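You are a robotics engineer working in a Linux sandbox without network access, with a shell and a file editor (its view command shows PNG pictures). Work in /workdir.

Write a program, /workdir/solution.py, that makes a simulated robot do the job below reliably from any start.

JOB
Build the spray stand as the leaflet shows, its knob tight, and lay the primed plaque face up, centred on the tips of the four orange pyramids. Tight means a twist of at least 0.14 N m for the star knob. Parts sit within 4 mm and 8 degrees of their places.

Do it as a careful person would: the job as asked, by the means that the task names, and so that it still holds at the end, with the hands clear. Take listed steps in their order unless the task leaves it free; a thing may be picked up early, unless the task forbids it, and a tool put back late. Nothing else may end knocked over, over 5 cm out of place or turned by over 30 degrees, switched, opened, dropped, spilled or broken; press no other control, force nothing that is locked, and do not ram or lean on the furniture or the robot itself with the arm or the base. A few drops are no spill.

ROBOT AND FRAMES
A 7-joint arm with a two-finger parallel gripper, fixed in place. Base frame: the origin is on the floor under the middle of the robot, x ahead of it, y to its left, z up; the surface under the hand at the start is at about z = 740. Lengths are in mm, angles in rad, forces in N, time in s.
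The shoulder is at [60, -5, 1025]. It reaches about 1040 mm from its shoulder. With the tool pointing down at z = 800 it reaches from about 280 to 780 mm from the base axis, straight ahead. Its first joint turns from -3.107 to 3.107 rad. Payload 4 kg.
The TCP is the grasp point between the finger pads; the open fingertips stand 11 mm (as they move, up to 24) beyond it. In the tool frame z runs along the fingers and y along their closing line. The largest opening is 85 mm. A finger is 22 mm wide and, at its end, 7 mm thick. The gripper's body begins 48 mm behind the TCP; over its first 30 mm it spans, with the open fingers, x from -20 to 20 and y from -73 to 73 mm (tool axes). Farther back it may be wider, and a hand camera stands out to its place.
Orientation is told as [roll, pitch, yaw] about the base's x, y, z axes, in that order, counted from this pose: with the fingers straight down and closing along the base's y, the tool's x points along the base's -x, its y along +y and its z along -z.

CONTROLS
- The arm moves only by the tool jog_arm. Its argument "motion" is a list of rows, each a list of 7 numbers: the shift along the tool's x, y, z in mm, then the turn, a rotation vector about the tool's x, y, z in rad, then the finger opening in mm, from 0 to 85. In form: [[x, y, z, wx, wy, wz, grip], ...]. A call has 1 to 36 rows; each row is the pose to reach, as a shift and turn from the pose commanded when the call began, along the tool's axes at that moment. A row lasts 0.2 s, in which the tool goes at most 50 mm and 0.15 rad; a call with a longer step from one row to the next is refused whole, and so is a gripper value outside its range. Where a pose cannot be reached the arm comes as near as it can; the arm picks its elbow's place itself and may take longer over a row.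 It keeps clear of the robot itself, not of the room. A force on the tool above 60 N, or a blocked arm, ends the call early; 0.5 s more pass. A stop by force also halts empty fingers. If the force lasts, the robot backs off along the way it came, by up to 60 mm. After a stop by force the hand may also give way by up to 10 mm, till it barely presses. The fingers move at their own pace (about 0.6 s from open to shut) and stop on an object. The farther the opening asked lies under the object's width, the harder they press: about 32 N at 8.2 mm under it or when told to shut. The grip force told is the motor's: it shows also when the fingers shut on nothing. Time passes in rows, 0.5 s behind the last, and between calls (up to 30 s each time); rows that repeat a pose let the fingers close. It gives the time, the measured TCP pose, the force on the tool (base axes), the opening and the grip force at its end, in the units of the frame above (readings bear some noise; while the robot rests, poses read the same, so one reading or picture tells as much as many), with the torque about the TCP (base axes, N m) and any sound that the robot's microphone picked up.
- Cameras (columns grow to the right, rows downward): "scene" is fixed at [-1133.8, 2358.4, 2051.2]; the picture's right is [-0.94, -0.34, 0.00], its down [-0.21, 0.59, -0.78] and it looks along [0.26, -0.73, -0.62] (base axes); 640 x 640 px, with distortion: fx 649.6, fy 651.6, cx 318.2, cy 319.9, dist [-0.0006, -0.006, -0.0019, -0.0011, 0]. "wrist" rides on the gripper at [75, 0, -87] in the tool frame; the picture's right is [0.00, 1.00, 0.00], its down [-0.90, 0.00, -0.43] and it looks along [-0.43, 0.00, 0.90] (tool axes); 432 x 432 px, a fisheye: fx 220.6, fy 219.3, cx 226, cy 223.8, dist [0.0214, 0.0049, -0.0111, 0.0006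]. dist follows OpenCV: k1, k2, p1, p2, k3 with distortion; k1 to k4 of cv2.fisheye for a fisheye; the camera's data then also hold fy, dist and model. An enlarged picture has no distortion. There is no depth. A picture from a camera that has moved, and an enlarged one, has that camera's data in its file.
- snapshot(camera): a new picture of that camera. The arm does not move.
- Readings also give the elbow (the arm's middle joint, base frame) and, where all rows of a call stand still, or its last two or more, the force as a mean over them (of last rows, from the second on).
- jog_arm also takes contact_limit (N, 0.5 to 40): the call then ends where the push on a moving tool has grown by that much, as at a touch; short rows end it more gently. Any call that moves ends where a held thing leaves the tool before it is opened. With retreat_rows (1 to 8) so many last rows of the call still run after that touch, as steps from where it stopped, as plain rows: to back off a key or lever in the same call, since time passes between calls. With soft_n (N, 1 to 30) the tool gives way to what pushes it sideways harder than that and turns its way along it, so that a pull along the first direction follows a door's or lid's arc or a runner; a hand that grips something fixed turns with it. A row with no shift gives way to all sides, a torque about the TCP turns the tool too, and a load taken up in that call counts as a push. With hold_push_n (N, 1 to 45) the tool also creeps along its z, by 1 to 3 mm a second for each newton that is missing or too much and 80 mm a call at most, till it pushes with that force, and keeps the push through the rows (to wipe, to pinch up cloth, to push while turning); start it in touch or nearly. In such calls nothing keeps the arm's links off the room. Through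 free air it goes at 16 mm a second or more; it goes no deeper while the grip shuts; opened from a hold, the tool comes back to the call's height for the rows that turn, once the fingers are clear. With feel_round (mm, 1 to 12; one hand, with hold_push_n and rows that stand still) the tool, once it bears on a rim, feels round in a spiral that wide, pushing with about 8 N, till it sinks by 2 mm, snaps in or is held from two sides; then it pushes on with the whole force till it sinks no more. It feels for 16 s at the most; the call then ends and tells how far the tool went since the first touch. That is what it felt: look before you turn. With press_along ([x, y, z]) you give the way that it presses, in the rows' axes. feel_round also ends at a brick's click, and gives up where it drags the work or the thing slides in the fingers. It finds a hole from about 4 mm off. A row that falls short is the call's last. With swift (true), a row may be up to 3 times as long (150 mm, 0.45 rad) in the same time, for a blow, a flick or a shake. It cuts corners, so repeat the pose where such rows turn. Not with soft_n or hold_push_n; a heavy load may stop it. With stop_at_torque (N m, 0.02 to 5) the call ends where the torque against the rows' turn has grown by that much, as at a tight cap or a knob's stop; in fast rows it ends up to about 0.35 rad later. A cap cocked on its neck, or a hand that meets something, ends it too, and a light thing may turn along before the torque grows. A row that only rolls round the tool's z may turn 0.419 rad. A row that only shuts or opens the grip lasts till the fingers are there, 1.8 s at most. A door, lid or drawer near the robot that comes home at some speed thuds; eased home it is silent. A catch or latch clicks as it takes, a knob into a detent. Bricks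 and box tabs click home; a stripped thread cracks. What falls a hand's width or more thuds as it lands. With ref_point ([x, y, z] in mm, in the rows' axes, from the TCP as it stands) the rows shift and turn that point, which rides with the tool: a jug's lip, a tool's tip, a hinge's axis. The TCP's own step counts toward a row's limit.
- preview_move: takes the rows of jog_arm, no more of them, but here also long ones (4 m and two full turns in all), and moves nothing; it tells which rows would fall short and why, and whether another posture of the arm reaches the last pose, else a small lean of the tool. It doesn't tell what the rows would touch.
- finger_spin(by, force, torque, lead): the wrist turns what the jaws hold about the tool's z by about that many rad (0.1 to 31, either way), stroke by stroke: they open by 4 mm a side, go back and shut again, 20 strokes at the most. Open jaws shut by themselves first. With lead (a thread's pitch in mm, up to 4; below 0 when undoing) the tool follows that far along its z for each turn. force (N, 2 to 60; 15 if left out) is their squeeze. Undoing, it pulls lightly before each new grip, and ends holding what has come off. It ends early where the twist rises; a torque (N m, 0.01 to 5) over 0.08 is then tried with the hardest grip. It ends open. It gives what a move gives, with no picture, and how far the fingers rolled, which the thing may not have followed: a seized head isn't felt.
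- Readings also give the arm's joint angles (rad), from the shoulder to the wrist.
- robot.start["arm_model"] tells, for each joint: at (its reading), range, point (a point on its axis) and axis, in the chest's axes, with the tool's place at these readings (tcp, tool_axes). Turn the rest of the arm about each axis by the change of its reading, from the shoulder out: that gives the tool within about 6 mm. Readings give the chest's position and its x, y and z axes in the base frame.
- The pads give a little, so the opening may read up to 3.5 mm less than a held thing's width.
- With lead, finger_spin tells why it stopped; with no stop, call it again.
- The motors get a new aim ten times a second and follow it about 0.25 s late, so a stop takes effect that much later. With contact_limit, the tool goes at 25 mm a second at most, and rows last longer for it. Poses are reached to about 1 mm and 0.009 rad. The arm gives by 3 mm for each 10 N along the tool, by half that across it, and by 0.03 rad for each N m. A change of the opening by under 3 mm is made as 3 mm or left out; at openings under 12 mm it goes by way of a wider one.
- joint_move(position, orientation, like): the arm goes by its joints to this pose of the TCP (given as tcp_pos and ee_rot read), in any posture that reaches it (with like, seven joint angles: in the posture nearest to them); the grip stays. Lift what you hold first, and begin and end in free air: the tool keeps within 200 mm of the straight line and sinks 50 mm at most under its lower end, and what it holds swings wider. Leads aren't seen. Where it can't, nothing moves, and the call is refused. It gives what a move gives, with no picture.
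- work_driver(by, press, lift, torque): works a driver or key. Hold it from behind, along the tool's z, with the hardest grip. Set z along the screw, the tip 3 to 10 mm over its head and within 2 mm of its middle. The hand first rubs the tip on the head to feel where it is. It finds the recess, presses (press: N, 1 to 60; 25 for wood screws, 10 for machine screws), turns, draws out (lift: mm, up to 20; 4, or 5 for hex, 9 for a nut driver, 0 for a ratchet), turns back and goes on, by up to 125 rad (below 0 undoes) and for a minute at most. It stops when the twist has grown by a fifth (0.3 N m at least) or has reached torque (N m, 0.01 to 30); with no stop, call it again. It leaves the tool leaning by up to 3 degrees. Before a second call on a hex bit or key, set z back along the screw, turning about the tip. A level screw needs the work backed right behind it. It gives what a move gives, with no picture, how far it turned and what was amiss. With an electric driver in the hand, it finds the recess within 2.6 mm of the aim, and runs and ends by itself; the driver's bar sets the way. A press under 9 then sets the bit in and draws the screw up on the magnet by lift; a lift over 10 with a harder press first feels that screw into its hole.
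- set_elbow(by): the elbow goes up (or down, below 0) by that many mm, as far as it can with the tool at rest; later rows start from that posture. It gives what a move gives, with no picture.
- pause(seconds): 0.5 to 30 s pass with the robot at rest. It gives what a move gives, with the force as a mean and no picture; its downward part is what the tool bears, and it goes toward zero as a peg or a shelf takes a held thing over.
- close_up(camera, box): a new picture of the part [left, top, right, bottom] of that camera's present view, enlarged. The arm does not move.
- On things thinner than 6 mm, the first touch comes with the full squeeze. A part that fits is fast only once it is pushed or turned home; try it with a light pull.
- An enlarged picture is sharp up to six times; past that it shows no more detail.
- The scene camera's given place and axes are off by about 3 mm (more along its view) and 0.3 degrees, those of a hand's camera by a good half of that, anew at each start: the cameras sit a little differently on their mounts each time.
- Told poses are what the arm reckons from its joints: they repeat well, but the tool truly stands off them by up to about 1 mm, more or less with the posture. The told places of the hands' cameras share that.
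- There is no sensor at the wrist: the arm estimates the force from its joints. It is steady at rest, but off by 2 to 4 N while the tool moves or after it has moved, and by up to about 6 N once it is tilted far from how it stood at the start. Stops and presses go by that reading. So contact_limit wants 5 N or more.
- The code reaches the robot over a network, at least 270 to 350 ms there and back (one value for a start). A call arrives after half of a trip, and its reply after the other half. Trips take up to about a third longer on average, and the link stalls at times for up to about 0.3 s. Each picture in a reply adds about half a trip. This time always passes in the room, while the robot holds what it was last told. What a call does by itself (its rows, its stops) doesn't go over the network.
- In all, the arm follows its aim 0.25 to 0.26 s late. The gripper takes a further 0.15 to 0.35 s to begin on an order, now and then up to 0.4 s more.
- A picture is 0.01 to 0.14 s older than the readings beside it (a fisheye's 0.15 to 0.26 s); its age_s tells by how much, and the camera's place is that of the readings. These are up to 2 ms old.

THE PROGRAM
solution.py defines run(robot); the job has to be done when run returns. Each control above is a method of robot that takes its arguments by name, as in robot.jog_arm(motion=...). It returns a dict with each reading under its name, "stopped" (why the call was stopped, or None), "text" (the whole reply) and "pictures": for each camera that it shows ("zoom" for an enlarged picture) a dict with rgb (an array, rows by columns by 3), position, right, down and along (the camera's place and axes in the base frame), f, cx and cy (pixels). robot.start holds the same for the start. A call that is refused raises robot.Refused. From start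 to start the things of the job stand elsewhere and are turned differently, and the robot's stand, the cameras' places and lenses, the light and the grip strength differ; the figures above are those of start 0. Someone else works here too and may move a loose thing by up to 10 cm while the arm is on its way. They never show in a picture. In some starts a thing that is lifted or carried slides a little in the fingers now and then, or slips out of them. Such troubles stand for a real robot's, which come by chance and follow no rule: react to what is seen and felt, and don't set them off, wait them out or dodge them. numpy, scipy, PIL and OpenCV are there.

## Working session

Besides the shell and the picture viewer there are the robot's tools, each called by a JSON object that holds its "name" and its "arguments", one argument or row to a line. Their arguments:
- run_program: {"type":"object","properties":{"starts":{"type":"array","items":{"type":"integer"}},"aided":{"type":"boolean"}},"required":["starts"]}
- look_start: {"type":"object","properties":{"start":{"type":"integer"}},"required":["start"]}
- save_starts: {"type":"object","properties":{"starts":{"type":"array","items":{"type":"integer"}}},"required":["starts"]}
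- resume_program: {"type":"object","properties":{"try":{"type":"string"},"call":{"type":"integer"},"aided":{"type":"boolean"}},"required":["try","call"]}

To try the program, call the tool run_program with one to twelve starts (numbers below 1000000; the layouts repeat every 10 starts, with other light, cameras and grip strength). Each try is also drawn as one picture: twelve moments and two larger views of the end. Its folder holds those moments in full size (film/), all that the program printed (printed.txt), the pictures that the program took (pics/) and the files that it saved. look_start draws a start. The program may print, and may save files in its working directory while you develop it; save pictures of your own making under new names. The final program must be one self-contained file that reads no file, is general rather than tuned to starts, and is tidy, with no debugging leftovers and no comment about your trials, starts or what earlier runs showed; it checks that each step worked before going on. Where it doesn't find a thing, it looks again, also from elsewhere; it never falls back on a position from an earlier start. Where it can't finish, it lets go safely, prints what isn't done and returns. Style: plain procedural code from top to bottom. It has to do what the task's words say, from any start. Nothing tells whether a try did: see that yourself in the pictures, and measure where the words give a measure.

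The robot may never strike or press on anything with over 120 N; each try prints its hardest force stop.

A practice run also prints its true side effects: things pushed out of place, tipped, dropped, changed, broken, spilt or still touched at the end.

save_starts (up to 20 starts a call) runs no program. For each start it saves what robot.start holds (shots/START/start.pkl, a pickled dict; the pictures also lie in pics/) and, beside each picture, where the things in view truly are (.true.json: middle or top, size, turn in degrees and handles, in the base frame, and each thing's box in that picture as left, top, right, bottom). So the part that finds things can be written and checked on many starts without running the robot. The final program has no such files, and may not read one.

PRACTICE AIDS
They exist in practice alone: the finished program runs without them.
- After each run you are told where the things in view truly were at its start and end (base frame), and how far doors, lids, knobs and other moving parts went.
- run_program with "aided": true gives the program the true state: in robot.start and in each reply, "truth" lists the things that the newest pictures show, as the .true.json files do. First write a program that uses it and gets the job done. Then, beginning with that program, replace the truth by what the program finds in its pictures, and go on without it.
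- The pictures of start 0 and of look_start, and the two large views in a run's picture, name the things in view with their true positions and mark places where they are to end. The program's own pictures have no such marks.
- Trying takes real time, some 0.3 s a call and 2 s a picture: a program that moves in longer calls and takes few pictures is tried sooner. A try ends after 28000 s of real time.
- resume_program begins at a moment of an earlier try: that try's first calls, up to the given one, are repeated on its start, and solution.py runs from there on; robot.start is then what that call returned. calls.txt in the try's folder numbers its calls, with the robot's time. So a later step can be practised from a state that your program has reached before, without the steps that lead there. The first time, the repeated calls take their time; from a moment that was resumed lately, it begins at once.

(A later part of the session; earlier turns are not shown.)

```bash
cd /workdir; for s in 1145 1153; do echo == $s; sed -n '/STEP screw_on_knob/,/STEP set_pyr/p' runs/057_start$s/log.txt | grep -v "contact_limit': 8" | cut -c1-260 | tail -24; done; grep -h " spin " runs/057_start10*/log.txt | cut -c1-300 | head -4
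```

```text
== 1145
  388 v030_near_knob share 0.77 [386.5 -422.5 739.9 | yaw -16.0 tilt 0.0] d [-0.1 -0.3 -0. ] rot [-0.   0.  -0.3] n 1 
  395   jog 2 0 {} err [-2.1  0.4 -0.8] F [1.4, -0.4, 1.0] gap 35.6 None
  405 v031_hold_knob share 0.81 [626.6 -2.4 874.2 | yaw -90.1 tilt 0.6] d [-0.  -0.5 -0.2] rot [-0.4  0.3 -0.2] n 1 gap 35.6
  405 v032_near_stand share 0.76 [626.3 -0.3 754.0 | yaw -90.1 tilt 0.0] d [-0.6  0.7  0. ] rot [ 0.  -0.  -0.1] n 1 
  407   jog 1 None {'contact_limit': 6} err [ 0.1 -0.8 -1.1] F [1.5, -1.6, 0.0] gap 35.6 None
  408   jog 1 None {'contact_limit': 6} err [-0.7 -1.2 -1.2] F [0.6, -2.9, 1.1] gap 35.6 None
  409   jog 1 None {'contact_limit': 6} err [-0.3 -1.  -1.3] F [-0.1, -2.2, -0.4] gap 35.6 None
  410   jog 1 None {'contact_limit': 6} err [ 0.5 -1.2 -0.4] F [0.0, -2.5, 2.1] gap 35.6 None
  410 call 210 spin {'by': 25, 'force': 15, 'torque': 0.25, 'lead': 1.25} [626.5, -0.4, 882.6] 53.6 None ['fingers rolled: 14.486']
  474 call 211 spin {'by': 25, 'force': 15, 'torque': 0.25, 'lead': 1.25} [627.6, -0.6, 883.0] 53.2 None ['fingers rolled: 12.392']
  534 call 212 spin {'by': 25, 'force': 15, 'torque': 0.25, 'lead': 1.25} [627.5, -0.2, 888.3] 0.0 the grip shut on nothing ['fingers rolled: 10.542']
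  609   jog 2 48 {} err [-0.3  0.2 -0.2] F [1.8, 0.4, 0.9] gap 48.4 None
  617 v033_locate_knob share 0.86 [626.5 -0.7 846.8 | yaw -29.7 tilt 0.0] d [ -1.2  -0.1 -12.6] rot [ 1.  -0.4 -8.3] n 2 1s
  617 PRINT Setback: the knob is not tight. [call 218]
  617 ==== STEP screw_on_knob [] after call 218
  617 plan knob [626.9 -1.0 846.8 | yaw -29.7 tilt 0.0] cost 0.00 lean 0 w 33 48 48 goal [626.9 -1.0 846.8 | yaw 90.3 tilt 0.0] 0.1s
  627 v034_near_knob share 0.79 [626.8 -0.6 846.8 | yaw 90.3 tilt 0.0] d [-0.1  0.4 -0. ] rot [ 0. -0. -0.] n 1 
  633   jog 2 0 {} err [-0.1  0.   0.4] F [-0.3, -1.2, 0.1] gap 35.6 None
  633 call 227 spin {'by': 25, 'force': 15, 'torque': 0.25, 'lead': 1.25} [626.8, 0.1, 876.0] 52.8 the twist at the wrist rose to the torque asked for ['fingers rolled: 0.017']
  647   jog 2 48 {} err [0. 0. 0.] F [0.5, 0.1, 1.0] gap 48.0 None
  654 v035_locate_knob share 0.84 [626.5 -0.6 846.6 | yaw 91.4 tilt 0.0] d [-0.3 -0.7 -0.7] rot [-0.1  0.1  6.8] n 2 1s
  662 v036_locate_blue_arm share 0.91 [626.5 -0.2 813.5 | yaw -45.0 tilt 0.0] d [-0.4  0.8 -0.5] rot [-0. -0.  0.] n 4 2s
  673 v037_locate_white_arm share 0.81 [625.7 -0.7 814.3 | yaw -135.2 tilt 0.0] d [-1.2  0.2  0.3] rot [ 0.  -0.   0.1] n 4 3s
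  673 ==== STEP set_pyramids [] after call 245
== 1153
  380   jog 2 0 {} err [ 0.5 -0.1  0.6] F [-1.1, 0.7, 2.4] gap 35.5 None
  390 v030_hold_knob share 0.76 [628.0 -50.6 877.9 | yaw 50.3 tilt 0.4] d [-0.1 -0.2 -0.1] rot [ 0.3 -0.2  0.3] n 1 gap 35.5
  390 v031_near_stand share 0.82 [626.5 -50.3 755.9 | yaw -90.3 tilt 0.0] d [-1.5 -0.4  0. ] rot [ 0.   0.  -0.1] n 1 
  393   jog 1 None {'contact_limit': 6} err [-0.3 -0.4  0.8] F [-0.9, 1.0, 2.2] gap 35.5 None
  394   jog 1 None {'contact_limit': 6} err [-0.5  0.2  0.5] F [-1.2, 1.0, 2.6] gap 35.5 None
  395   jog 1 None {'contact_limit': 6} err [-0.2 -0.1  1.2] F [-1.3, 1.3, 3.0] gap 35.5 None
  396   jog 1 None {'contact_limit': 6} err [0.5 0.8 2.5] F [-1.1, 0.7, 3.2] gap 35.5 stopped in row 1: the force on the tool changed by as much as was aske
  397   jog 1 None {'contact_limit': 6} err [0.7 1.  1.3] F [0.9, 2.3, 5.0] gap 35.5 None
  397 call 207 spin {'by': 25, 'force': 15, 'torque': 0.25, 'lead': 1.25} [626.9, -48.6, 885.0] 53.5 None ['fingers rolled: 16.93']
  464 call 208 spin {'by': 25, 'force': 15, 'torque': 0.25, 'lead': 1.25} [626.6, -48.8, 884.3] 53.3 None ['fingers rolled: 12.392']
  525 call 209 spin {'by': 25, 'force': 15, 'torque': 0.25, 'lead': 1.25} [627.1, -48.9, 883.8] 52.8 the twist at the wrist rose to the torque asked for ['fingers rolled: 8.308']
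  582   jog 2 48 {} err [0. 0. 0.] F [-0.2, 1.0, 1.4] gap 47.5 None
  590 v032_locate_knob share 0.72 [626.3 -49.3 850.5 | yaw -68.9 tilt 0.0] d [-0.7 -0.8 -4.4] rot [-0.3 -0.2 13.9] n 2 2s
  590 PRINT Setback: the knob is not tight. [call 215]
  590 ==== STEP screw_on_knob [] after call 215
  590 plan knob [628.0 -49.9 850.5 | yaw -68.9 tilt 0.0] cost 0.30 lean 0 w 34.5 49.5 49.5 goal [628.0 -49.9 850.5 | yaw 51.1 tilt 0.0] 0.1s
  604 v033_near_knob share 0.77 [627.4 -49.5 850.5 | yaw 50.6 tilt 0.0] d [-0.5  0.4 -0. ] rot [ 0.  -0.  -0.5] n 1 
  611   jog 2 0 {} err [-0.5  0.7  0.7] F [-3.1, 2.3, 4.2] gap 35.5 None
  611 call 224 spin {'by': 25, 'force': 15, 'torque': 0.25, 'lead': 1.25} [627.4, -49.1, 880.2] 52.8 the twist at the wrist rose to the torque asked for ['fingers rolled: 0.035']
  625   jog 2 49.5 {} err [0. 0. 0.] F [-1.3, 0.8, 2.3] gap 49.9 None
  633 v034_locate_knob share 0.80 [627.4 -50.3 849.0 | yaw 50.4 tilt 0.0] d [-0.1 -1.2 -2.6] rot [0.  0.3 6.4] n 2 1s
  641 v035_locate_blue_arm share 0.82 [626.8 -51.1 816.1 | yaw -45.2 tilt 0.6] d [-1.1 -1.1  0.1] rot [-0.6  0.1  0.1] n 4 3s
  652 v036_locate_white_arm share 0.70 [626.9 -51.1 816.5 | yaw 44.5 tilt 0.0] d [-1.  -1.2  0.6] rot [ 0.   0.  -0.1] n 4 8s
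  652 ==== STEP set_pyramids [] after call 242
  350 call 179 spin {'by': 25, 'force': 15, 'torque': 0.25, 'lead': 1.25} [626.4, -49.6, 880.3] 51.5 None ['fingers rolled: 14.312']
  412 call 180 spin {'by': 25, 'force': 15, 'torque': 0.25, 'lead': 1.25} [627.6, -48.9, 877.2] 51.5 None ['fingers rolled: 12.566']
  474 call 181 spin {'by': 25, 'force': 15, 'torque': 0.25, 'lead': 1.25} [626.8, -49.0, 874.7] 52.1 the twist at the wrist rose to the torque asked for ['fingers rolled: 10.559']
  431 call 216 spin {'by': 25, 'force': 15, 'torque': 0.25, 'lead': 1.25} [627.4, -49.6, 882.1] 53.6 None ['fingers rolled: 15.01']
```

```bash
cd /workdir; ls; wc -l src/*.py; cat dev/build.sh; cat src/g_job.py
```

```text
dev
pics
runs
shots
solution.py
src
start0
  341 src/a_shapes.py
  242 src/b_motion.py
  128 src/c_sight.py
  196 src/d_fit.py
  275 src/e_survey.py
  376 src/f_grasp.py
  228 src/g_job.py
 1786 total
#!/bin/bash
# usage: dev/build.sh [extra dev files]
cd /workdir; cat src/*.py "$@" > solution.py; python3 -c "import ast;ast.parse(open('solution.py').read())"; wc -l solution.py


# ---------------------------------------------------------------- the job

def mounted(kind):
    return any(t["kind"] == kind for t in NOW["stand"])


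def sits_at(thing, goal, distance, degrees):
    return thing["known"] and alike(SHAPES[thing["kind"]], thing["pose"], goal, distance, degrees * DEG)


def dishes(arms):
    yaw = yaw_of(NOW["stand"][0]["pose"])
    return [shift(*apply(arm["pose"], np.array([side * DISH_REACH, 0, DISH_FLOOR]))) @ turn(0, 0, yaw)
            for arm in arms for side in (1, -1)]


def clear_room():
    """Move what lies where the hand could no longer get at it once the cross arms are on."""
    pyramids = [{"kind": "pyramid", "pose": dish} for dish in dishes(stand_to_be()[1:3])]
    roofed = widened(height_map(stand_to_be()), 8) > NOW["table"] + CEILING
    for thing in all_of("knob") + all_of("pyramid"):
        if thing["known"]:
            later = others(thing, *all_of("blue arm"), *all_of("white arm")) + stand_to_be() + pyramids
            if roofed[cells_of(placed(thing, "skin"))].any() or (
                    gap_between(thing, NOW["stand"][0]) < 100
                    and plan(thing, free_places(thing), later)["cost"] > HARDEST / 2):
                park(thing)


def feel_way_down():
    """Where the held part has caught on an edge, feel round till it sinks."""
    jog([NOW["aim"]] * 2, hold_push_n=8, feel_round=3, press_along=(-UP @ NOW["aim"][:3, :3]).tolist())


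def slip_over_post(kind):
    thing = all_of(kind)[0]
    find(thing)
    if not sits_at(thing, place_of(kind), 2.5, 6):
        goal = fetch(thing, [place_of(kind)])
        bottom = goal[2, 3] + SHAPES[kind]["corners"][:, 2].min() + (kind == "white arm") * ARM / 2
        to_post = NOW["stand"][0]["pose"][2, 3] + POST_TOP - bottom
        for _ in range(3):
            hover(goal, to_post + STUD_TOP - POST_TOP + 16)
            T = aimed_anew(goal, 130) @ inverse(NOW["hold"])
            if 2 < approach(T, UP, (to_post + 18, to_post + 5, 14, -0.5), 10) < to_post + 2:
                feel_way_down()
            if approach(T, UP, (-0.5,), 10) < 2:
                break
        else:
            raise Trouble(f"the {kind} doesn't go over the post")
        let_go()
        find(thing)
        if not sits_at(thing, place_of(kind), 2.5, 6):
            raise Trouble(f"the {kind} is not seated")
    thing["pose"] = shift(*(place_of(kind) - thing["pose"])[:3, 3]) @ thing["pose"]
    NOW["stand"].append(thing)


def start_on_stud(knob):
    """Bring the knob down over the stud's plain tip, to where the thread begins."""
    goal = fetch(knob, [place_of("knob") @ turn(0, 0, a * DEG) for a in (0, 20, 40)], upright_grip=True)
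    to_stud = STUD_TOP - PLATE - COLUMN - BOSS
    for _ in range(3):
        hover(goal, to_stud + 16)
        if length(NOW["hold"][:2, 3]) > 2 or length(NOW["hold"][:2, 2]) > 0.06:
            raise Trouble("the knob sits askew in the fingers")
        T = aimed_anew(goal, 45) @ inverse(NOW["hold"])
        if approach(T, UP, (to_stud + 8, to_stud + 1, to_stud, to_stud - 5.5), 6) > to_stud - 4:
            feel_way_down()
        if tool_pose()[2, 3] - T[2, 3] < to_stud - 4:
            return
    raise Trouble("the knob doesn't go over the stud")


def screw_on_knob():
    knob, seat = all_of("knob")[0], place_of("knob")
    find(knob)
    if length((knob["pose"] - seat)[:2, 3]) < 3 and abs(knob["pose"][2, 3] - seat[2, 3] - 3) < 7:
        pose = shift(*seat[:2, 3], knob["pose"][2, 3]) @ turn(0, 0, yaw_of(knob["pose"]))
        way = plan(dict(knob, pose=pose), [pose], others(knob), upright_grip=True)
        if way["cost"] == np.inf:
            raise Trouble("there is no room for the fingers at the knob")
        grasp(knob, way)
    else:
        start_on_stud(knob)
    NOW["held"], stopped = None, None
    for _ in range(5):
        NOW["reply"] = NOW["robot"].finger_spin(by=25, force=15, torque=TWIST, lead=PITCH)
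        NOW["aim"], stopped = tool_pose(), NOW["reply"]["stopped"]
        if stopped:
            break
    knob["pose"] = tool_pose() @ NOW["hold"]
    let_go()
    find(knob)
    if "torque asked for" not in str(stopped) or apart(knob["pose"], seat)[0] > 2.5:
        raise Trouble("the knob is not tight")
    NOW["stand"].append(knob)
    for arm in NOW["stand"][2:4]:
        measure(arm, arm["pose"])


def set_pyramids():
    pyramids, plaque, places = all_of("pyramid"), all_of("plaque")[0], dishes(NOW["stand"][2:4])
    for _ in range(10):
        empty = [dish for dish in places if not any(sits_at(t, dish, 2.6, 5) for t in pyramids)]
        if not empty:
            return
        find(plaque)
        if placed(plaque, "corners")[:, 2].max() > NOW["table"] + CEILING:
            park(plaque)
        for thing in pyramids:
            find(thing)
        empty = [dish for dish in places if not any(sits_at(t, dish, 2.6, 5) for t in pyramids)]
        loose = [t for t in pyramids if not any(sits_at(t, dish, 2.6, 5) for dish in places)]
        astray = [t for t in loose if aloft(t)]
        if len(astray) > 1:
            park(astray[0])
        elif loose:
            distances = np.array([[apart(t["pose"], dish)[0] for dish in empty] for t in loose])
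            pairs = [(loose[i], empty[j]) for i, j in zip(*linear_sum_assignment(distances ** 2))]
            thing, dish = max(pairs, key=lambda p: length((p[1][:3, 3] - SHOULDER)[:2]))
            if astray:
                thing, dish = astray[0], min(empty, key=lambda T: apart(T, astray[0]["pose"])[0])
            set_down(fetch(thing, [dish]), in_dish=True)
    raise Trouble("the pyramids don't stand in their dishes")


def lay_plaque():
    plaque, foot = all_of("plaque")[0], NOW["stand"][0]["pose"]
    tips = np.mean([apply(t["pose"], PYRAMID * UP) for t in all_of("pyramid")], 0)
    goal = shift(*(tips + foot[:3, 3])[:2] / 2, tips[2]) @ turn(0, 0, yaw_of(foot))
    find(plaque)
    if not sits_at(plaque, goal, 2.4, 3):
        held_at = fetch(plaque, [goal]) @ inverse(NOW["hold"])
        set_down(shift(*CREEP * unit((goal - held_at)[:3, 3] * [1, 1, 0])) @ goal)
    if not sits_at(plaque, goal, 2.4, 3):
        for pyramid in all_of("pyramid"):
            pyramid["known"] = sits_at(plaque, goal, 8, 3)
        raise Trouble("the plaque doesn't lie centred on the pyramids")


def put_down():
    """Lay what is still in the fingers on a free place, and note that what is near a dropped thing may have moved."""
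    thing, NOW["width"] = NOW["held"], 0
    NOW["reply"] = NOW["robot"].pause(seconds=1)
    way, goal = {"hold": NOW["hold"], "width": NOW["reply"]["finger_gap"]}, None
    if way["width"] > 3:
        for up in (UP, thing["pose"][2, :3]):
            goals = [T @ twin for T in free_places(thing, up) for twin in SHAPES[thing["kind"]]["twins"]]
            goal = easiest(goals, way, room_among(others()))[1] if goal is None else goal
    try:
        if goal is not None:
            travel(raised(goal @ inverse(NOW["hold"]), 30))
            approach(goal @ inverse(NOW["hold"]), UP, (0,), 6)
        elif way["width"] > 3:
            approach(resting_poses(thing, thing["pose"])[0] @ inverse(NOW["hold"]), UP, (0,), 6)
    finally:
        let_go()
        thing.update(pose=resting_poses(thing, thing["pose"])[0], dropped=goal is None)
        for other in others(thing, *NOW["stand"]):
            other["known"] &= gap_between(other, thing) > 30


def recover():
    """Empty the hand, get it clear, and look again for what may have moved."""
    NOW["aim"] = tool_pose()
    if NOW["held"]:
        put_down()
    elif headroom(height_map(others()), NOW["aim"], carried_points()) < 5:
        NOW["gap"] = min(85, NOW["reply"]["finger_gap"] + 8)
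        slide(NOW["aim"] @ shift(0, 0, -STANDOFF), 15, contact_limit=12)
    for thing in sorted(NOW["things"], key=lambda t: -SHAPES[t["kind"]]["radius"]):
        if not thing["known"]:
            look_for(thing)


def do_what_is_left():
    if not NOW["ready"]:
        swing_to(from_polar(azimuth(NOW["aim"][:3, 3]), 480, NOW["table"] + 320, 0, 0, 0))
        set_gap(85)
        calibrate_camera()
        find_parts()
        NOW["ready"] = True
    find(NOW["stand"][0])
    for kind in ("column", "blue arm", "white arm"):
        if not mounted(kind):
            if kind != "column":
                clear_room()
            slip_over_post(kind)
    if not mounted("knob"):
        screw_on_knob()
    set_pyramids()
    lay_plaque()


def give_up():
    try:
        if NOW["held"]:
            put_down()
        travel(raised(NOW["aim"], 100))
    except (Trouble, NOW["robot"].Refused) as trouble:
        print(f"The hand may not be clear: {trouble}.")
    left = [f"the {kind}" for kind in PLACES if not mounted(kind)]
    if left or not all(any(sits_at(t, dish, 2.6, 5) for t in all_of("pyramid")) for dish in dishes(NOW["stand"][2:4])):
        left.append("the pyramids")
    print(f"Not done: {', '.join(left + ['the plaque'])} could not be put in place.")


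def run(robot):
    NOW.update(robot=robot, reply=robot.start, lens=robot.start["pictures"]["wrist"], gap=85, table=740.0,
               held=None, things=[], stand=[], fixtures=[], misses=[], vain_pushes=[], ready=False)
    NOW["aim"] = tool_pose()
    NOW["mount"] = inverse(tool_pose()) @ camera_pose(NOW["lens"])
    patience = 20
    while patience > 0:
        try:
            if NOW["ready"]:
                recover()
            do_what_is_left()
            look_down_on(NOW["board"][:3, 3])
            print("Done: the stand is built, its knob is tight and the plaque lies on the pyramids.")
            return
        except (Trouble, robot.Refused) as trouble:
            print(f"Setback: {trouble}.")
            patience -= 5 if isinstance(trouble, DeadEnd) else 1
    give_up()
```

```bash
cd /workdir; cat src/a_shapes.py src/b_motion.py
```

```text
"""Build the spray stand as its leaflet shows and lay the primed plaque on it.

The parts are found with the hand's camera: by colour from high up, then by
fitting their edges to two enlarged pictures. Every part is measured again in
the fingers before it is set down, and once more where it ends.
Lengths are in mm, angles in rad, poses are 4 x 4 matrices in the base frame.
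"""
import cv2
import numpy as np
from scipy.optimize import linear_sum_assignment
from scipy.spatial import ConvexHull
from scipy.spatial.transform import Rotation

PI = np.pi
DEG = PI / 180
UP = np.array([0.0, 0.0, 1.0])


class Trouble(Exception):
    """A step did not work."""


class DeadEnd(Trouble):
    """A step has tried all that it knows."""


# ---------------------------------------------------------------- poses

def shift(x, y, z):
    T = np.eye(4)
    T[:3, 3] = x, y, z
    return T


def turn(x, y, z):
    T = np.eye(4)
    T[:3, :3] = Rotation.from_rotvec([x, y, z]).as_matrix()
    return T


def apply(T, points):
    return points @ T[:3, :3].T + T[:3, 3]


def inverse(T):
    back = np.eye(4)
    back[:3, :3] = T[:3, :3].T
    back[:3, 3] = -T[:3, :3].T @ T[:3, 3]
    return back


def rotvec(T):
    return Rotation.from_matrix(T[:3, :3]).as_rotvec()


def length(v):
    return np.linalg.norm(v, axis=-1)


def unit(v):
    return v / (length(v)[..., None] + 1e-12)


def tilt_of(T):
    return np.arccos(np.clip(T[2, 2], -1, 1))


def yaw_of(T):
    return np.arctan2(T[1, 0] - T[0, 1], T[0, 0] + T[1, 1])


def wrap(angle):
    return (angle + PI) % (2 * PI) - PI


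DOWN = turn(PI, 0, 0)


# ---------------------------------------------------------------- shapes
# A shape has convex solids (for what hides what), points on its skin (for
# keeping clear), points on its edges (for fitting it to pictures), the turns
# that leave it alike, and the directions that point up when it rests on a
# level. An edge row holds: place, direction, the normals of both faces, and 1
# if the edge is a rounded one that shows only as an outline.

def circle(radius, count=48, x=0.0, y=0.0):
    a = np.arange(count) * 2 * PI / count
    return np.stack([x + radius * np.cos(a), y + radius * np.sin(a)], 1)


def rectangle(x, y, radius=0.0):
    signs = np.array([[1, 1], [-1, 1], [-1, -1], [1, -1]])
    if not radius:
        return signs * np.array([x, y]) / 2
    a = (np.arange(4)[:, None] + np.linspace(0, 1, 4)) * PI / 2
    arcs = radius * np.stack([np.cos(a), np.sin(a)], 2)
    return (signs[:, None] * (np.array([x, y]) / 2 - radius) + arcs).reshape(-1, 2)


def at_height(outline, z):
    return np.column_stack([outline, np.full(len(outline), z)])


def prism(outline, low, high):
    return np.vstack([at_height(outline, low), at_height(outline, high)])


def block(x0, x1, y0, y1, z0, z1):
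    return prism(np.array([[x0, y0], [x1, y0], [x1, y1], [x0, y1]], float), z0, z1)


def edge(a, b, face1, face2, step, rounded=0):
    a, b = np.asarray(a, float), np.asarray(b, float)
    count = max(1, int(round(length(b - a) / step)))
    along = (np.arange(count)[:, None] + 0.5) / count
    rest = np.hstack([unit(b - a), face1, face2, rounded])
    return np.hstack([a + along * (b - a), np.tile(rest, (count, 1))])


def side_normals(outline):
    d = unit(np.roll(outline, -1, 0) - outline)
    return np.column_stack([d[:, 1], -d[:, 0], np.zeros(len(d))])


def rim(outline, z, up, step, hole=False):
    """The edge round a face that looks up (1) or down (-1), or round a hole in it."""
    points, sides = at_height(outline, z), side_normals(outline)
    return np.vstack([edge(a, b, up * UP, up * UP if hole else side, step)
                      for a, b, side in zip(points, np.roll(points, -1, 0), sides)])


def uprights(outline, low, high, step, rounded=1):
    sides = side_normals(outline)
    return np.vstack([edge([*p, low], [*p, high], n1, n2, step, rounded)
                      for p, n1, n2 in zip(outline, np.roll(sides, 1, 0), sides)])


def moved_edges(T, edges):
    turned = [edges[:, i:i + 3] @ T[:3, :3].T for i in (3, 6, 9)]
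    return np.hstack([apply(T, edges[:, :3]), *turned, edges[:, 12:]])


def skin_of(hull, step):
    rows = []
    for corners, plane in zip(hull.points[hull.simplices], hull.equations):
        sides = length(np.roll(corners, 1, 0) - np.roll(corners, -1, 0))
        a, b, c = np.roll(corners, -np.argmin(sides), 0)
        for s in np.linspace(0, 1, int(sides.max() / step) + 2):
            across = np.linspace(0, 1, int(s * sides.min() / step) + 2)[:, None]
            points = a + s * (b - a + across * (c - b))
            rows.append(np.hstack([points, np.tile(plane[:3], (len(points), 1))]))
    return np.vstack(rows)


def make_shape(solids, edges=(), folds=1, step=3.0, sides=()):
    hulls = [ConvexHull(corners) for corners in solids]
    skin = np.vstack([skin_of(hull, step) for hull in hulls])
    skin = skin[np.unique(np.floor(skin[:, :3] / step), axis=0, return_index=True)[1]]
    corners = np.vstack(solids)
    middle = np.average([s.mean(0) for s in solids], 0, [h.volume for h in hulls])
    return {"solids": [np.unique(h.equations.round(4), axis=0) for h in hulls],
            "skin": skin[:, :3], "normals": skin[:, 3:], "corners": corners,
            "middle": middle, "radius": length(corners - middle).max(), "large": np.ptp(corners) > 100,
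            "axis": np.eye(3)[np.ptp(corners[:, :2], axis=0).argmax()],
            "edges": np.vstack(edges) if len(edges) else None, "rests": unit(np.array([UP, *sides])),
            "twins": [turn(0, 0, 2 * PI * k / folds) for k in range(folds)]}


BOARD = np.array([840.0, 320.0, 15.0])
PLATE, POST_TOP, STUD_TOP = 10.0, 90.5, 105.0
COLUMN, ARM, BOSS, KNOB, PYRAMID, PLAQUE = 50.0, 20.0, 32.0, 18.0, 47.0, 19.0
DISH_REACH, DISH_FLOOR, WINDOW, PITCH = 80.0, 15.0, 29.3, 1.25
TWIST = 0.25  # N m on the knob; the job asks for at least 0.14
CREEP = 1.0  # how far the plaque shifts toward the fingers as they open


def board_shape():
    outline = rectangle(*BOARD[:2])
    return make_shape([prism(outline, -BOARD[2], 0)], [rim(outline, 0, 1, 12)], 2, 40)


def foot_shape():
    plate = rectangle(128.6, 128.6, 2)
    slant = turn(0, 0, PI / 4)[:2, :2]
    post, top = rectangle(16, 16) @ slant, rectangle(14.4, 14.4) @ slant
    return make_shape(
        [prism(plate, 0, PLATE), prism(post, PLATE, POST_TOP), prism(circle(3.6, 8), POST_TOP, STUD_TOP)],
        [rim(plate, PLATE, 1, 4), rim(top, POST_TOP, 1, 1.2, True), rim(circle(3, 20), STUD_TOP, 1, 1, True),
         uprights(post, 30, POST_TOP - 3, 4)], 4)


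def column_shape():
    outline, hole, half = rectangle(34, 34, 3), rectangle(17.6, 17.6), COLUMN / 2
    edges = [uprights(outline, -half, half, 3)]
    for up in (1, -1):
        edges += [rim(outline, up * half, up, 2.5), rim(hole, up * half, up, 2.5, True)]
    shape = make_shape([prism(outline, -half, half)], edges, 4, sides=[(1, 0, 0)])
    shape["twins"] += [twin @ DOWN for twin in shape["twins"]]
    return shape


def arm_shape(boss):
    outer, neck = 42.5, 17.0
    a = np.linspace(-1, 1, 44) * (PI - np.arcsin(neck / outer))
    end = np.stack([DISH_REACH + outer * np.cos(a), outer * np.sin(a)], 1)
    outline = np.vstack([end, -end])
    top, bottom = rim(outline, ARM, 1, 3), rim(outline, 0, -1, 5)
    edges = [e[np.abs(e[:, 0]) > 19] for e in (top, bottom)]
    edges.append(rim(rectangle(17.8, 17.8), boss * ARM / 2, -1, 2, True))
    solids = []
    for s in (1, -1):
        edges.append(rim(circle(38.25, 48, s * DISH_REACH), ARM, 1, 3, True))
        solids += [prism(circle(outer, 20, s * DISH_REACH), 0, DISH_FLOOR),
                   block(s * 18, s * 42, -neck, neck, 0, ARM)]
    if boss:
        square = rectangle(34, 34, 3)
        solids.append(prism(square, ARM / 2, BOSS))
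        edges += [rim(square, BOSS, 1, 2), rim(rectangle(17.6, 17.6), BOSS, 1, 2, True)]
    else:
        solids.append(block(-18, 18, -neck, neck, 0, ARM / 2))
        edges.append(rim(rectangle(17.8, 17.8), ARM / 2, 1, 2, True))
        edges += [edge([x, -neck, ARM], [x, neck, ARM], UP, UP, 2) for x in (-18, 18)]
    shape = make_shape(solids, edges, 2, sides=[(0, 1, 0), -UP])
    shape["skin"] = np.vstack([shape["skin"], top[:, :3]])
    shape["normals"] = np.vstack([shape["normals"], top[:, 6:9]])
    return shape


def knob_shape():
    lobes = circle(1) * (16.5 + 1.45 * np.cos(np.arange(48) * PI / 4))[:, None]
    shoulder = rim(lobes, 16.8, 1, 3)[length(lobes) > 17.4]
    shoulder[:, 12] = 1
    return make_shape([prism(circle(16.3, 18), 5, KNOB), prism(circle(11.5, 12), 0, 5)],
                      [rim(circle(16.1, 36), KNOB, 1, 3, True), rim(lobes, 4.8, -1, 3), shoulder,
                       uprights(lobes, 6, 15, 3), rim(circle(11.5, 24), 0, -1, 4),
                       rim(circle(4.2, 12), 0, -1, 3, True)], 6, sides=[(0, 1, 0), (0, 0, -1)])


def pyramid_shape():
    """Three legs with a ring at each foot; one ridge runs along x. The faces are cut out in arches."""
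    thirds = [turn(0, 0, 2 * PI * k / 3) for k in range(3)]
    toe = at_height(np.array([[28.37, -4.95], [29.85, -1.66], [29.85, 1.66], [28.37, 4.95]]), 1.0)
    peak = at_height(np.array([[1.08, -0.51], [1.28, -0.2], [1.28, 0.2], [1.08, 0.51]]), 47.18)
    base, tip = (np.vstack([apply(T, corners) for T in thirds]) for corners in (toe, peak))
    faces = unit(np.cross(np.roll(base, -1, 0) - base, tip - base))
    edges = [edge(b + 0.08 * (t - b), t, n1, n2, 2.2, 1)
             for b, t, n1, n2 in zip(base, tip, np.roll(faces, 1, 0), faces)]
    s = np.linspace(-1, 1, 25)
    arch = np.column_stack([-13.55 - 5.04 * s ** 2 + 1.68 * s ** 4, 21 * s, 15.98 - 12.42 * s ** 2 + 0.45 * s ** 4])
    ring = circle(4.02, 18, 31.59, -5.81)
    leg = [edge(a, b, faces[7], -UP, 4) for a, b in zip(arch, arch[1:])]
    for z, up in ((2, 1), (0, -1)):
        leg += [rim(ring, z, up, 2, True)[(ring[:, 1] < -3.5) | (ring[:, 0] > 34)],
                rim(circle(1.5, 6, 31.59, -5.81), z, up, 2, True),
                edge([33.1, -1.5, z], [33.1, 1.3, z], up * UP, up * UP, 1.4),
                edge([32.8, 1.6, z], [30.4, 1.6, z], up * UP, up * UP, 1.2)]
    edges += [moved_edges(T, np.vstack(leg)) for T in thirds]
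    rings = [apply(T, prism(ring[::3], 0, 1.5)) for T in thirds]
    shape = make_shape([np.vstack([base, tip]), *rings], edges, 3, sides=[(0.905, -0.133, -0.404)])
    cap = make_shape([np.vstack([base + 0.36 * (tip - base), tip]), *rings])
    return dict(shape, solids=cap["solids"], middle=np.array([0, 0, 20.0]))


def plaque_shape():
    outline = rectangle(146, 178)
    quarter = np.array([[39.65, 0], [39.3, 9], [38.5, 17], [36.4, 23], [32.6, 25.2], [26, 26.1], [13, 27.1]])
    half = np.vstack([quarter, [[0, 27.4]], quarter[:0:-1] * [-1, 1]])
    window = np.vstack([half, -half]) + [0, WINDOW]
    solids = [block(-73, 73, -89, 2, 0, PLAQUE), block(-73, 73, 56.6, 89, 0, PLAQUE),
              block(-73, -39.6, 2, 56.6, 0, PLAQUE), block(39.6, 73, 2, 56.6, 0, PLAQUE)]
    rebate = rectangle(92.4, 67.4) + [0, WINDOW]
    edges = [rim(outline, PLAQUE, 1, 4), rim(outline, 0, -1, 8), rim(window, PLAQUE, 1, 2.5, True),
             rim(rebate, 0, -1, 2.5, True), rim(window, 7.4, -1, 2.5, True)]
    shape = make_shape(solids, edges, sides=[(1, 0, 0), (-1, 0, 0), -UP])
    return dict(shape, middle=np.array([0, 0, PLAQUE / 2]))


def joined_shape(things):
    """These things as one shape, in the frame of the first."""
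    parts = [(SHAPES[t["kind"]], inverse(things[0]["pose"]) @ t["pose"]) for t in things]
    skin = np.vstack([apply(T, shape["skin"]) for shape, T in parts])
    return {"solids": [planes @ inverse(T) for shape, T in parts for planes in shape["solids"]], "skin": skin,
            "edges": np.vstack([moved_edges(T, shape["edges"]) for shape, T in parts]),
            "middle": skin.mean(0), "radius": length(skin - skin.mean(0)).max(),
            "large": True, "axis": np.eye(3)[0], "twins": [np.eye(4), turn(0, 0, PI)], "rests": UP[None]}


def strips_shape():
    """The room that the two strips under the plaque take up, in the plaque's frame."""
    return make_shape([block(-48, 48, 62, 86, -20, -3), block(-48, 48, -68, -44, -20, -3)], step=10)


def leaflet_shape():
    """The room that the leaflet and its rest take up behind the board."""
    return make_shape([np.vstack([block(-250, 250, 0, 260, 0, 15), block(-250, 250, 160, 260, 15, 275)])], step=12)


def open_hand_outline():
    """Edges of the pads and the palm of the wide open hand, as its own camera sees them."""
    lines = np.array([[11.28, 47.57, 6.87, 11.22, 42.28, 6.83], [6.75, 42.44, 10.26, -5.58, 42.42, 10.19],
                      [-11.22, 42.88, 3.84, -11.29, 42.86, -24.57], [11.49, 48.71, 4.96, 11.39, 48.8, -0.95],
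                      [-10.63, 45.55, -26.76, -10.62, 42.46, -26.74], [8.54, 15.14, -47.81, 8.54, 7.64, -47.81],
                      [8.15, 6.71, -47.96, 4.86, 0.07, -47.9]]).reshape(-1, 2, 3)
    front = np.array([1.0, 0.0, 0.0])
    edges = [edge(a, b, front, front, length(b - a) / 10) for a, b in np.vstack([lines, lines * [1, -1, 1]])]
    return {"edges": np.vstack(edges), "solids": [], "middle": np.zeros(3), "radius": 1, "twins": [np.eye(4)]}


SHAPES = {"board": board_shape(), "leaflet": leaflet_shape(), "strips": strips_shape(), "foot": foot_shape(),
          "column": column_shape(), "blue arm": arm_shape(False), "white arm": arm_shape(True),
          "knob": knob_shape(), "pyramid": pyramid_shape(), "plaque": plaque_shape()}
# Where the leaflet puts the parts of the stand, in the foot's frame and in their order.
PLACES = {"column": shift(0, 0, PLATE + COLUMN / 2) @ turn(0, 0, PI / 4),
          "blue arm": shift(0, 0, PLATE + COLUMN) @ turn(0, 0, PI / 4),
          "white arm": shift(0, 0, PLATE + COLUMN) @ turn(0, 0, 3 * PI / 4),
          "knob": shift(0, 0, PLATE + COLUMN + BOSS)}
HANDS = {}


def fingertip(gap):
    """How far the fingertips stand beyond the TCP at this opening."""
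    return 11 + np.sqrt(57.15 ** 2 - (gap / 2 - 5.2) ** 2) - np.sqrt(57.15 ** 2 - 37.3 ** 2)


def hand_shape(gap):
    """The gripper and the wrist with all that stands out from them, in the tool frame."""
    gap = int(round(gap))
    if gap not in HANDS:
        y, z = gap / 2, fingertip(gap)
        side = [block(-11, 11, y, y + 7, z - 38, z), block(-8, 8, y + 6, y + 14, z - 42, z - 4),
                np.vstack([block(-18, 18, y + 1, y + 13, z - 52, z - 39), block(-20, 20, 6, 20, -84, -76)]),
                np.vstack([block(-14, 14, y + 6, y + 31, z - 52, z - 37),
                           block(-14, 14, 20, 0.55 * y + 50, z - 100, z - 88)])]
        body = [block(-18, 18, -30, 30, -92, -60), block(-12, 12, -20, 20, -60, -48),
                prism(circle(40, 12), -160, -88), block(-60, -25, -18, 18, -114, -73)]
        shape = make_shape(side + [s * [1, -1, 1] for s in side] + body, step=5.0)
        rear = make_shape([block(45, 100, -14, 14, -116, -76), block(30, 72, -47, 47, -152, -122),
                           prism(circle(50, 12), -340, -160)], step=12.0)
        shape["skin"] = np.vstack([shape["skin"], side[0], side[0] * [1, -1, 1], rear["skin"], rear["corners"]])
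        HANDS[gap] = shape
    return HANDS[gap]


# ---------------------------------------------------------------- room
# NOW holds the robot, its last reply, the pose and opening last commanded, the
# things as last seen, those of them that make up the stand so far, and the thing
# in the hand with its pose in the tool frame.

NOW = {}
CELL, REACH = 2.0, 1200.0
CEILING = BOARD[2] + PLATE + COLUMN  # the underside of the mounted cross arms, over the table


def all_of(kind):
    return [t for t in NOW["things"] if t["kind"] == kind]


def others(*things):
    return [t for t in NOW["things"] if not any(t is x for x in (*things, NOW["held"]))]


def place_of(kind):
    return NOW["stand"][0]["pose"] @ PLACES[kind]


def stand_to_be():
    return [{"kind": kind, "pose": place_of(kind)} for kind in PLACES]


def placed(thing, what):
    """A thing's middle, corners or skin in the base frame."""
    return apply(thing["pose"], SHAPES[thing["kind"]][what])


def gap_between(a, b):
    """Roughly how far apart two things are, seen from above."""
    radii = SHAPES[a["kind"]]["radius"] + SHAPES[b["kind"]]["radius"]
    return length((placed(a, "middle") - placed(b, "middle"))[:2]) - radii


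def aloft(thing):
    return placed(thing, "corners")[:, 2].min() > NOW["table"] + CEILING - 12


def cells_of(points):
    index = np.clip(np.rint((points[..., :2] + REACH) / CELL), 0, 2 * REACH / CELL).astype(int)
    return index[..., 0], index[..., 1]


def height_map(things):
    """How high the table, the fixtures and these things stand, cell by cell."""
    heights = np.full((int(2 * REACH / CELL) + 1,) * 2, NOW["table"], np.float32)
    for thing in NOW["fixtures"] + things:
        skin = placed(thing, "skin")
        np.maximum.at(heights, cells_of(skin), skin[:, 2])
        i, j = cells_of(placed(thing, "corners"))
        patch = np.s_[i.min():i.max() + 1, j.min():j.max() + 1]
        grid = np.moveaxis(np.mgrid[patch], 0, -1) * CELL - REACH
        for planes in SHAPES[thing["kind"]]["solids"]:
            planes = planes @ inverse(thing["pose"])
            rise = np.where(np.abs(planes[:, 2]) < 1e-4, 1e-4, planes[:, 2])
            z = -(grid @ planes[:, :2].T + planes[:, 3]) / rise
            top, bottom = z[..., rise > 0].min(-1), z[..., rise < 0].max(-1)
            heights[patch] = np.maximum(heights[patch], np.where(top >= bottom, top, 0))
    return heights


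def widened(heights, margin):
    size = 2 * int(round(margin / CELL)) + 1
    return cv2.dilate(heights, cv2.getStructuringElement(cv2.MORPH_ELLIPSE, (size, size)))


def distance_from(cells):
    return CELL * cv2.distanceTransform(np.uint8(~cells), cv2.DIST_L2, 3)


def heights_to_clear():
    """The heights of all that isn't held, widened. A dropped thing may stand on end anywhere near where it fell."""
    heights = widened(height_map(others()), 12)
    for thing in others():
        if thing.get("dropped"):
            size, place = 1.6 * SHAPES[thing["kind"]]["radius"], np.zeros(heights.shape, bool)
            place[cells_of(placed(thing, "middle"))] = True
            heights = np.maximum(heights, (distance_from(place) < size) * (NOW["table"] + BOARD[2] + size))
    return heights


def headroom(heights, T, points):
    """How far the lowest of these points, placed by T, stays above what is under it."""
    points = apply(T, points)
    return (points[:, 2] - heights[cells_of(points)]).min()


def carried_points():
    points = hand_shape(NOW["reply"]["finger_gap"])["skin"]
    if NOW["held"]:
        return np.vstack([points, apply(NOW["hold"], SHAPES[NOW["held"]["kind"]]["skin"][::3])])
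    return np.vstack([points, hand_shape(NOW["gap"])["skin"]])


# ---------------------------------------------------------------- moving

SHOULDER = np.array([60.0, 0.0, 1025.0])
UPPER_ARM, FOREARM, HAND = 420.8, 314.3, 309.4
UPRIGHT = np.diag([-1.0, 1.0, -1.0])


def joints_for(T):
    """The joint angles for a pose, with the elbow straight up."""
    wrist = T[:3, 3] - HAND * T[:3, 2] - SHOULDER
    q1 = np.arctan2(wrist[1], wrist[0])
    q4 = np.arccos(np.clip((wrist @ wrist - UPPER_ARM ** 2 - FOREARM ** 2) / (2 * UPPER_ARM * FOREARM), -1, 1))
    q2 = np.arctan2(length(wrist[:2]), wrist[2]) - np.arctan2(FOREARM * np.sin(q4), UPPER_ARM + FOREARM * np.cos(q4))
    M = (turn(0, 0, q1) @ turn(0, q2 + q4, 0)).T @ T
    return np.array([q1, q2, 0, q4, -np.arctan2(M[1, 2], M[0, 2]), np.arccos(np.clip(M[2, 2], -1, 1)),
                     wrap(PI - np.arctan2(M[2, 1], -M[2, 0]))])


def strain(T):
    """0 for an easy posture, growing toward the joints' ends; infinite beyond them."""
    _, _, _, q4, q5, q6, q7 = joints_for(T)
    spare = np.array([q4 - 0.42, 2.45 - q4, 1.9 - abs(q5), q6 - 0.3, 1.95 - q6, (2.65 - abs(q7)) / 2])
    return np.inf if spare.min() < 0 else (np.maximum(0, 1 - spare / 0.4) ** 2).sum()


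def azimuth(point):
    return np.arctan2(point[1] - SHOULDER[1], point[0] - SHOULDER[0])


def to_polar(T):
    """Azimuth, radius and height of the TCP, then the tool's lean and heading against the radius."""
    a = azimuth(T[:3, 3])
    local = turn(0, 0, -a) @ T @ DOWN
    heading = yaw_of(local)
    return np.array([a, length((T[:3, 3] - SHOULDER)[:2]), T[2, 3],
                     *rotvec(local @ turn(0, 0, -heading))[:2], heading])


def from_polar(a, radius, z, lean_x, lean_y, heading):
    return (shift(*SHOULDER[:2], z) @ turn(0, 0, a) @ shift(radius, 0, 0)
            @ turn(lean_x, lean_y, 0) @ turn(0, 0, heading) @ DOWN)


def raised(T, by):
    return shift(0, 0, by) @ T


def tool_pose():
    T = shift(*NOW["reply"]["tcp_pos"])
    T[:3, :3] = Rotation.from_euler("xyz", NOW["reply"]["ee_rot"]).as_matrix() @ UPRIGHT
    return T


def apart(A, B):
    return length(A[:3, 3] - B[:3, 3]), length(rotvec(inverse(A) @ B))


def near(A, B, distance, angle):
    return (np.array(apart(A, B)) < (distance, angle)).all()


def line(A, B, step=40.0):
    distance, angle = apart(A, B)
    count = int(max(distance / step, angle / 0.11)) + 1
    way, swing = B[:3, 3] - A[:3, 3], rotvec(inverse(A) @ B)
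    return [shift(*way * s) @ A @ turn(*swing * s) for s in np.arange(1, count + 1) / count]


def check_still_held():
    thing = NOW["held"]
    if thing:
        thing["pose"] = tool_pose() @ NOW["hold"]
        if "left the tool" in str(NOW["reply"]["stopped"]) or NOW["reply"]["finger_gap"] < 0.6 * NOW["width"]:
            raise Trouble(f"the {thing['kind']} slipped in the fingers")


def jog(poses, gap=None, **options):
    """Run through the poses. Returns why the arm stopped early, or None."""
    if gap is not None:
        NOW["gap"] = gap
    for first in range(0, len(poses), 20):
        part = poses[first:first + 20]
        steps = [inverse(NOW["aim"]) @ T for T in part]
        rows = [[float(v) for v in (*S[:3, 3], *rotvec(S), NOW["gap"])] for S in steps]
        NOW["reply"] = NOW["robot"].jog_arm(motion=rows, **options)
        stopped, pushing = NOW["reply"]["stopped"], "hold_push_n" in options
        if not stopped and not pushing and not near(tool_pose(), part[-1], 12, 0.06):
            stopped = "it fell short"
        NOW["aim"] = tool_pose() if stopped or pushing else part[-1]
        check_still_held()
        if stopped:
            return stopped
    return None


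def slide(T, step=40.0, **options):
    return jog(line(NOW["aim"], T, step), **options)


def set_gap(gap):
    jog([NOW["aim"]] * 2, gap)


def swing_to(T):
    """Go by the joints, which also brings the arm into its plain posture."""
    angles = Rotation.from_matrix(T[:3, :3] @ UPRIGHT).as_euler("xyz")
    NOW["reply"] = NOW["robot"].joint_move(position=T[:3, 3].tolist(), orientation=angles.tolist(),
                                           like=joints_for(T).tolist())
    NOW["aim"] = tool_pose()


def travel(T, gap=None):
    """Go to T on an arc round the robot, over all that is in the way. A load is carried no higher than it must be."""
    if gap is not None:
        NOW["gap"] = gap
    begin = to_polar(NOW["aim"])
    end = min((to_polar(T) + [0, 0, 0, 0, 0, turns * 2 * PI] for turns in (0, 1, -1)),
              key=lambda e: max(abs(joints_for(from_polar(*w))[6]) for w in np.linspace(begin, e, 30)))
    distance, _ = apart(NOW["aim"], T)
    count = int(distance / 12 + length((end - begin)[[0, 3, 4, 5]]) / 0.06) + 2
    way = np.linspace(begin, end, count)
    heights, points = heights_to_clear(), carried_points()
    if distance > 150 and not NOW["held"]:
        heights = np.maximum(heights, NOW["table"] + 65)
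    needed = np.array([w[2] + 14 - headroom(heights, from_polar(*w), points) for w in way])
    if NOW["held"]:
        needed += 0.12 * SHAPES[NOW["held"]["kind"]]["radius"]
        between = np.abs(np.subtract.outer(range(count), range(count)))
        way[:, 2] = np.maximum(min(begin[2], end[2]), (needed - 14 * np.maximum(0, between - 1)).max(1))
    else:
        way[:, 2] = np.maximum(way[:, 2], needed.max())
    for w in way:
        while joints_for(from_polar(*w))[3] < 0.36 and w[1] > 400:
            w[1] -= 3
    across, step = [from_polar(*w) for w in way], 25.0 if NOW["held"] else 40.0
    poses = line(NOW["aim"], across[0], step) + [across[0]]
    for here, ahead in zip(across, across[1:]):
        if not near(poses[-1], ahead, step, 0.11):
            poses += line(poses[-1], here, step)
    poses += line(poses[-1], across[-1], step) + [across[-1]] + line(across[-1], T, step)
    stopped = jog(poses + [T, T])
    if stopped:
        raise Trouble(f"the arm stopped on its way: {stopped}")
```

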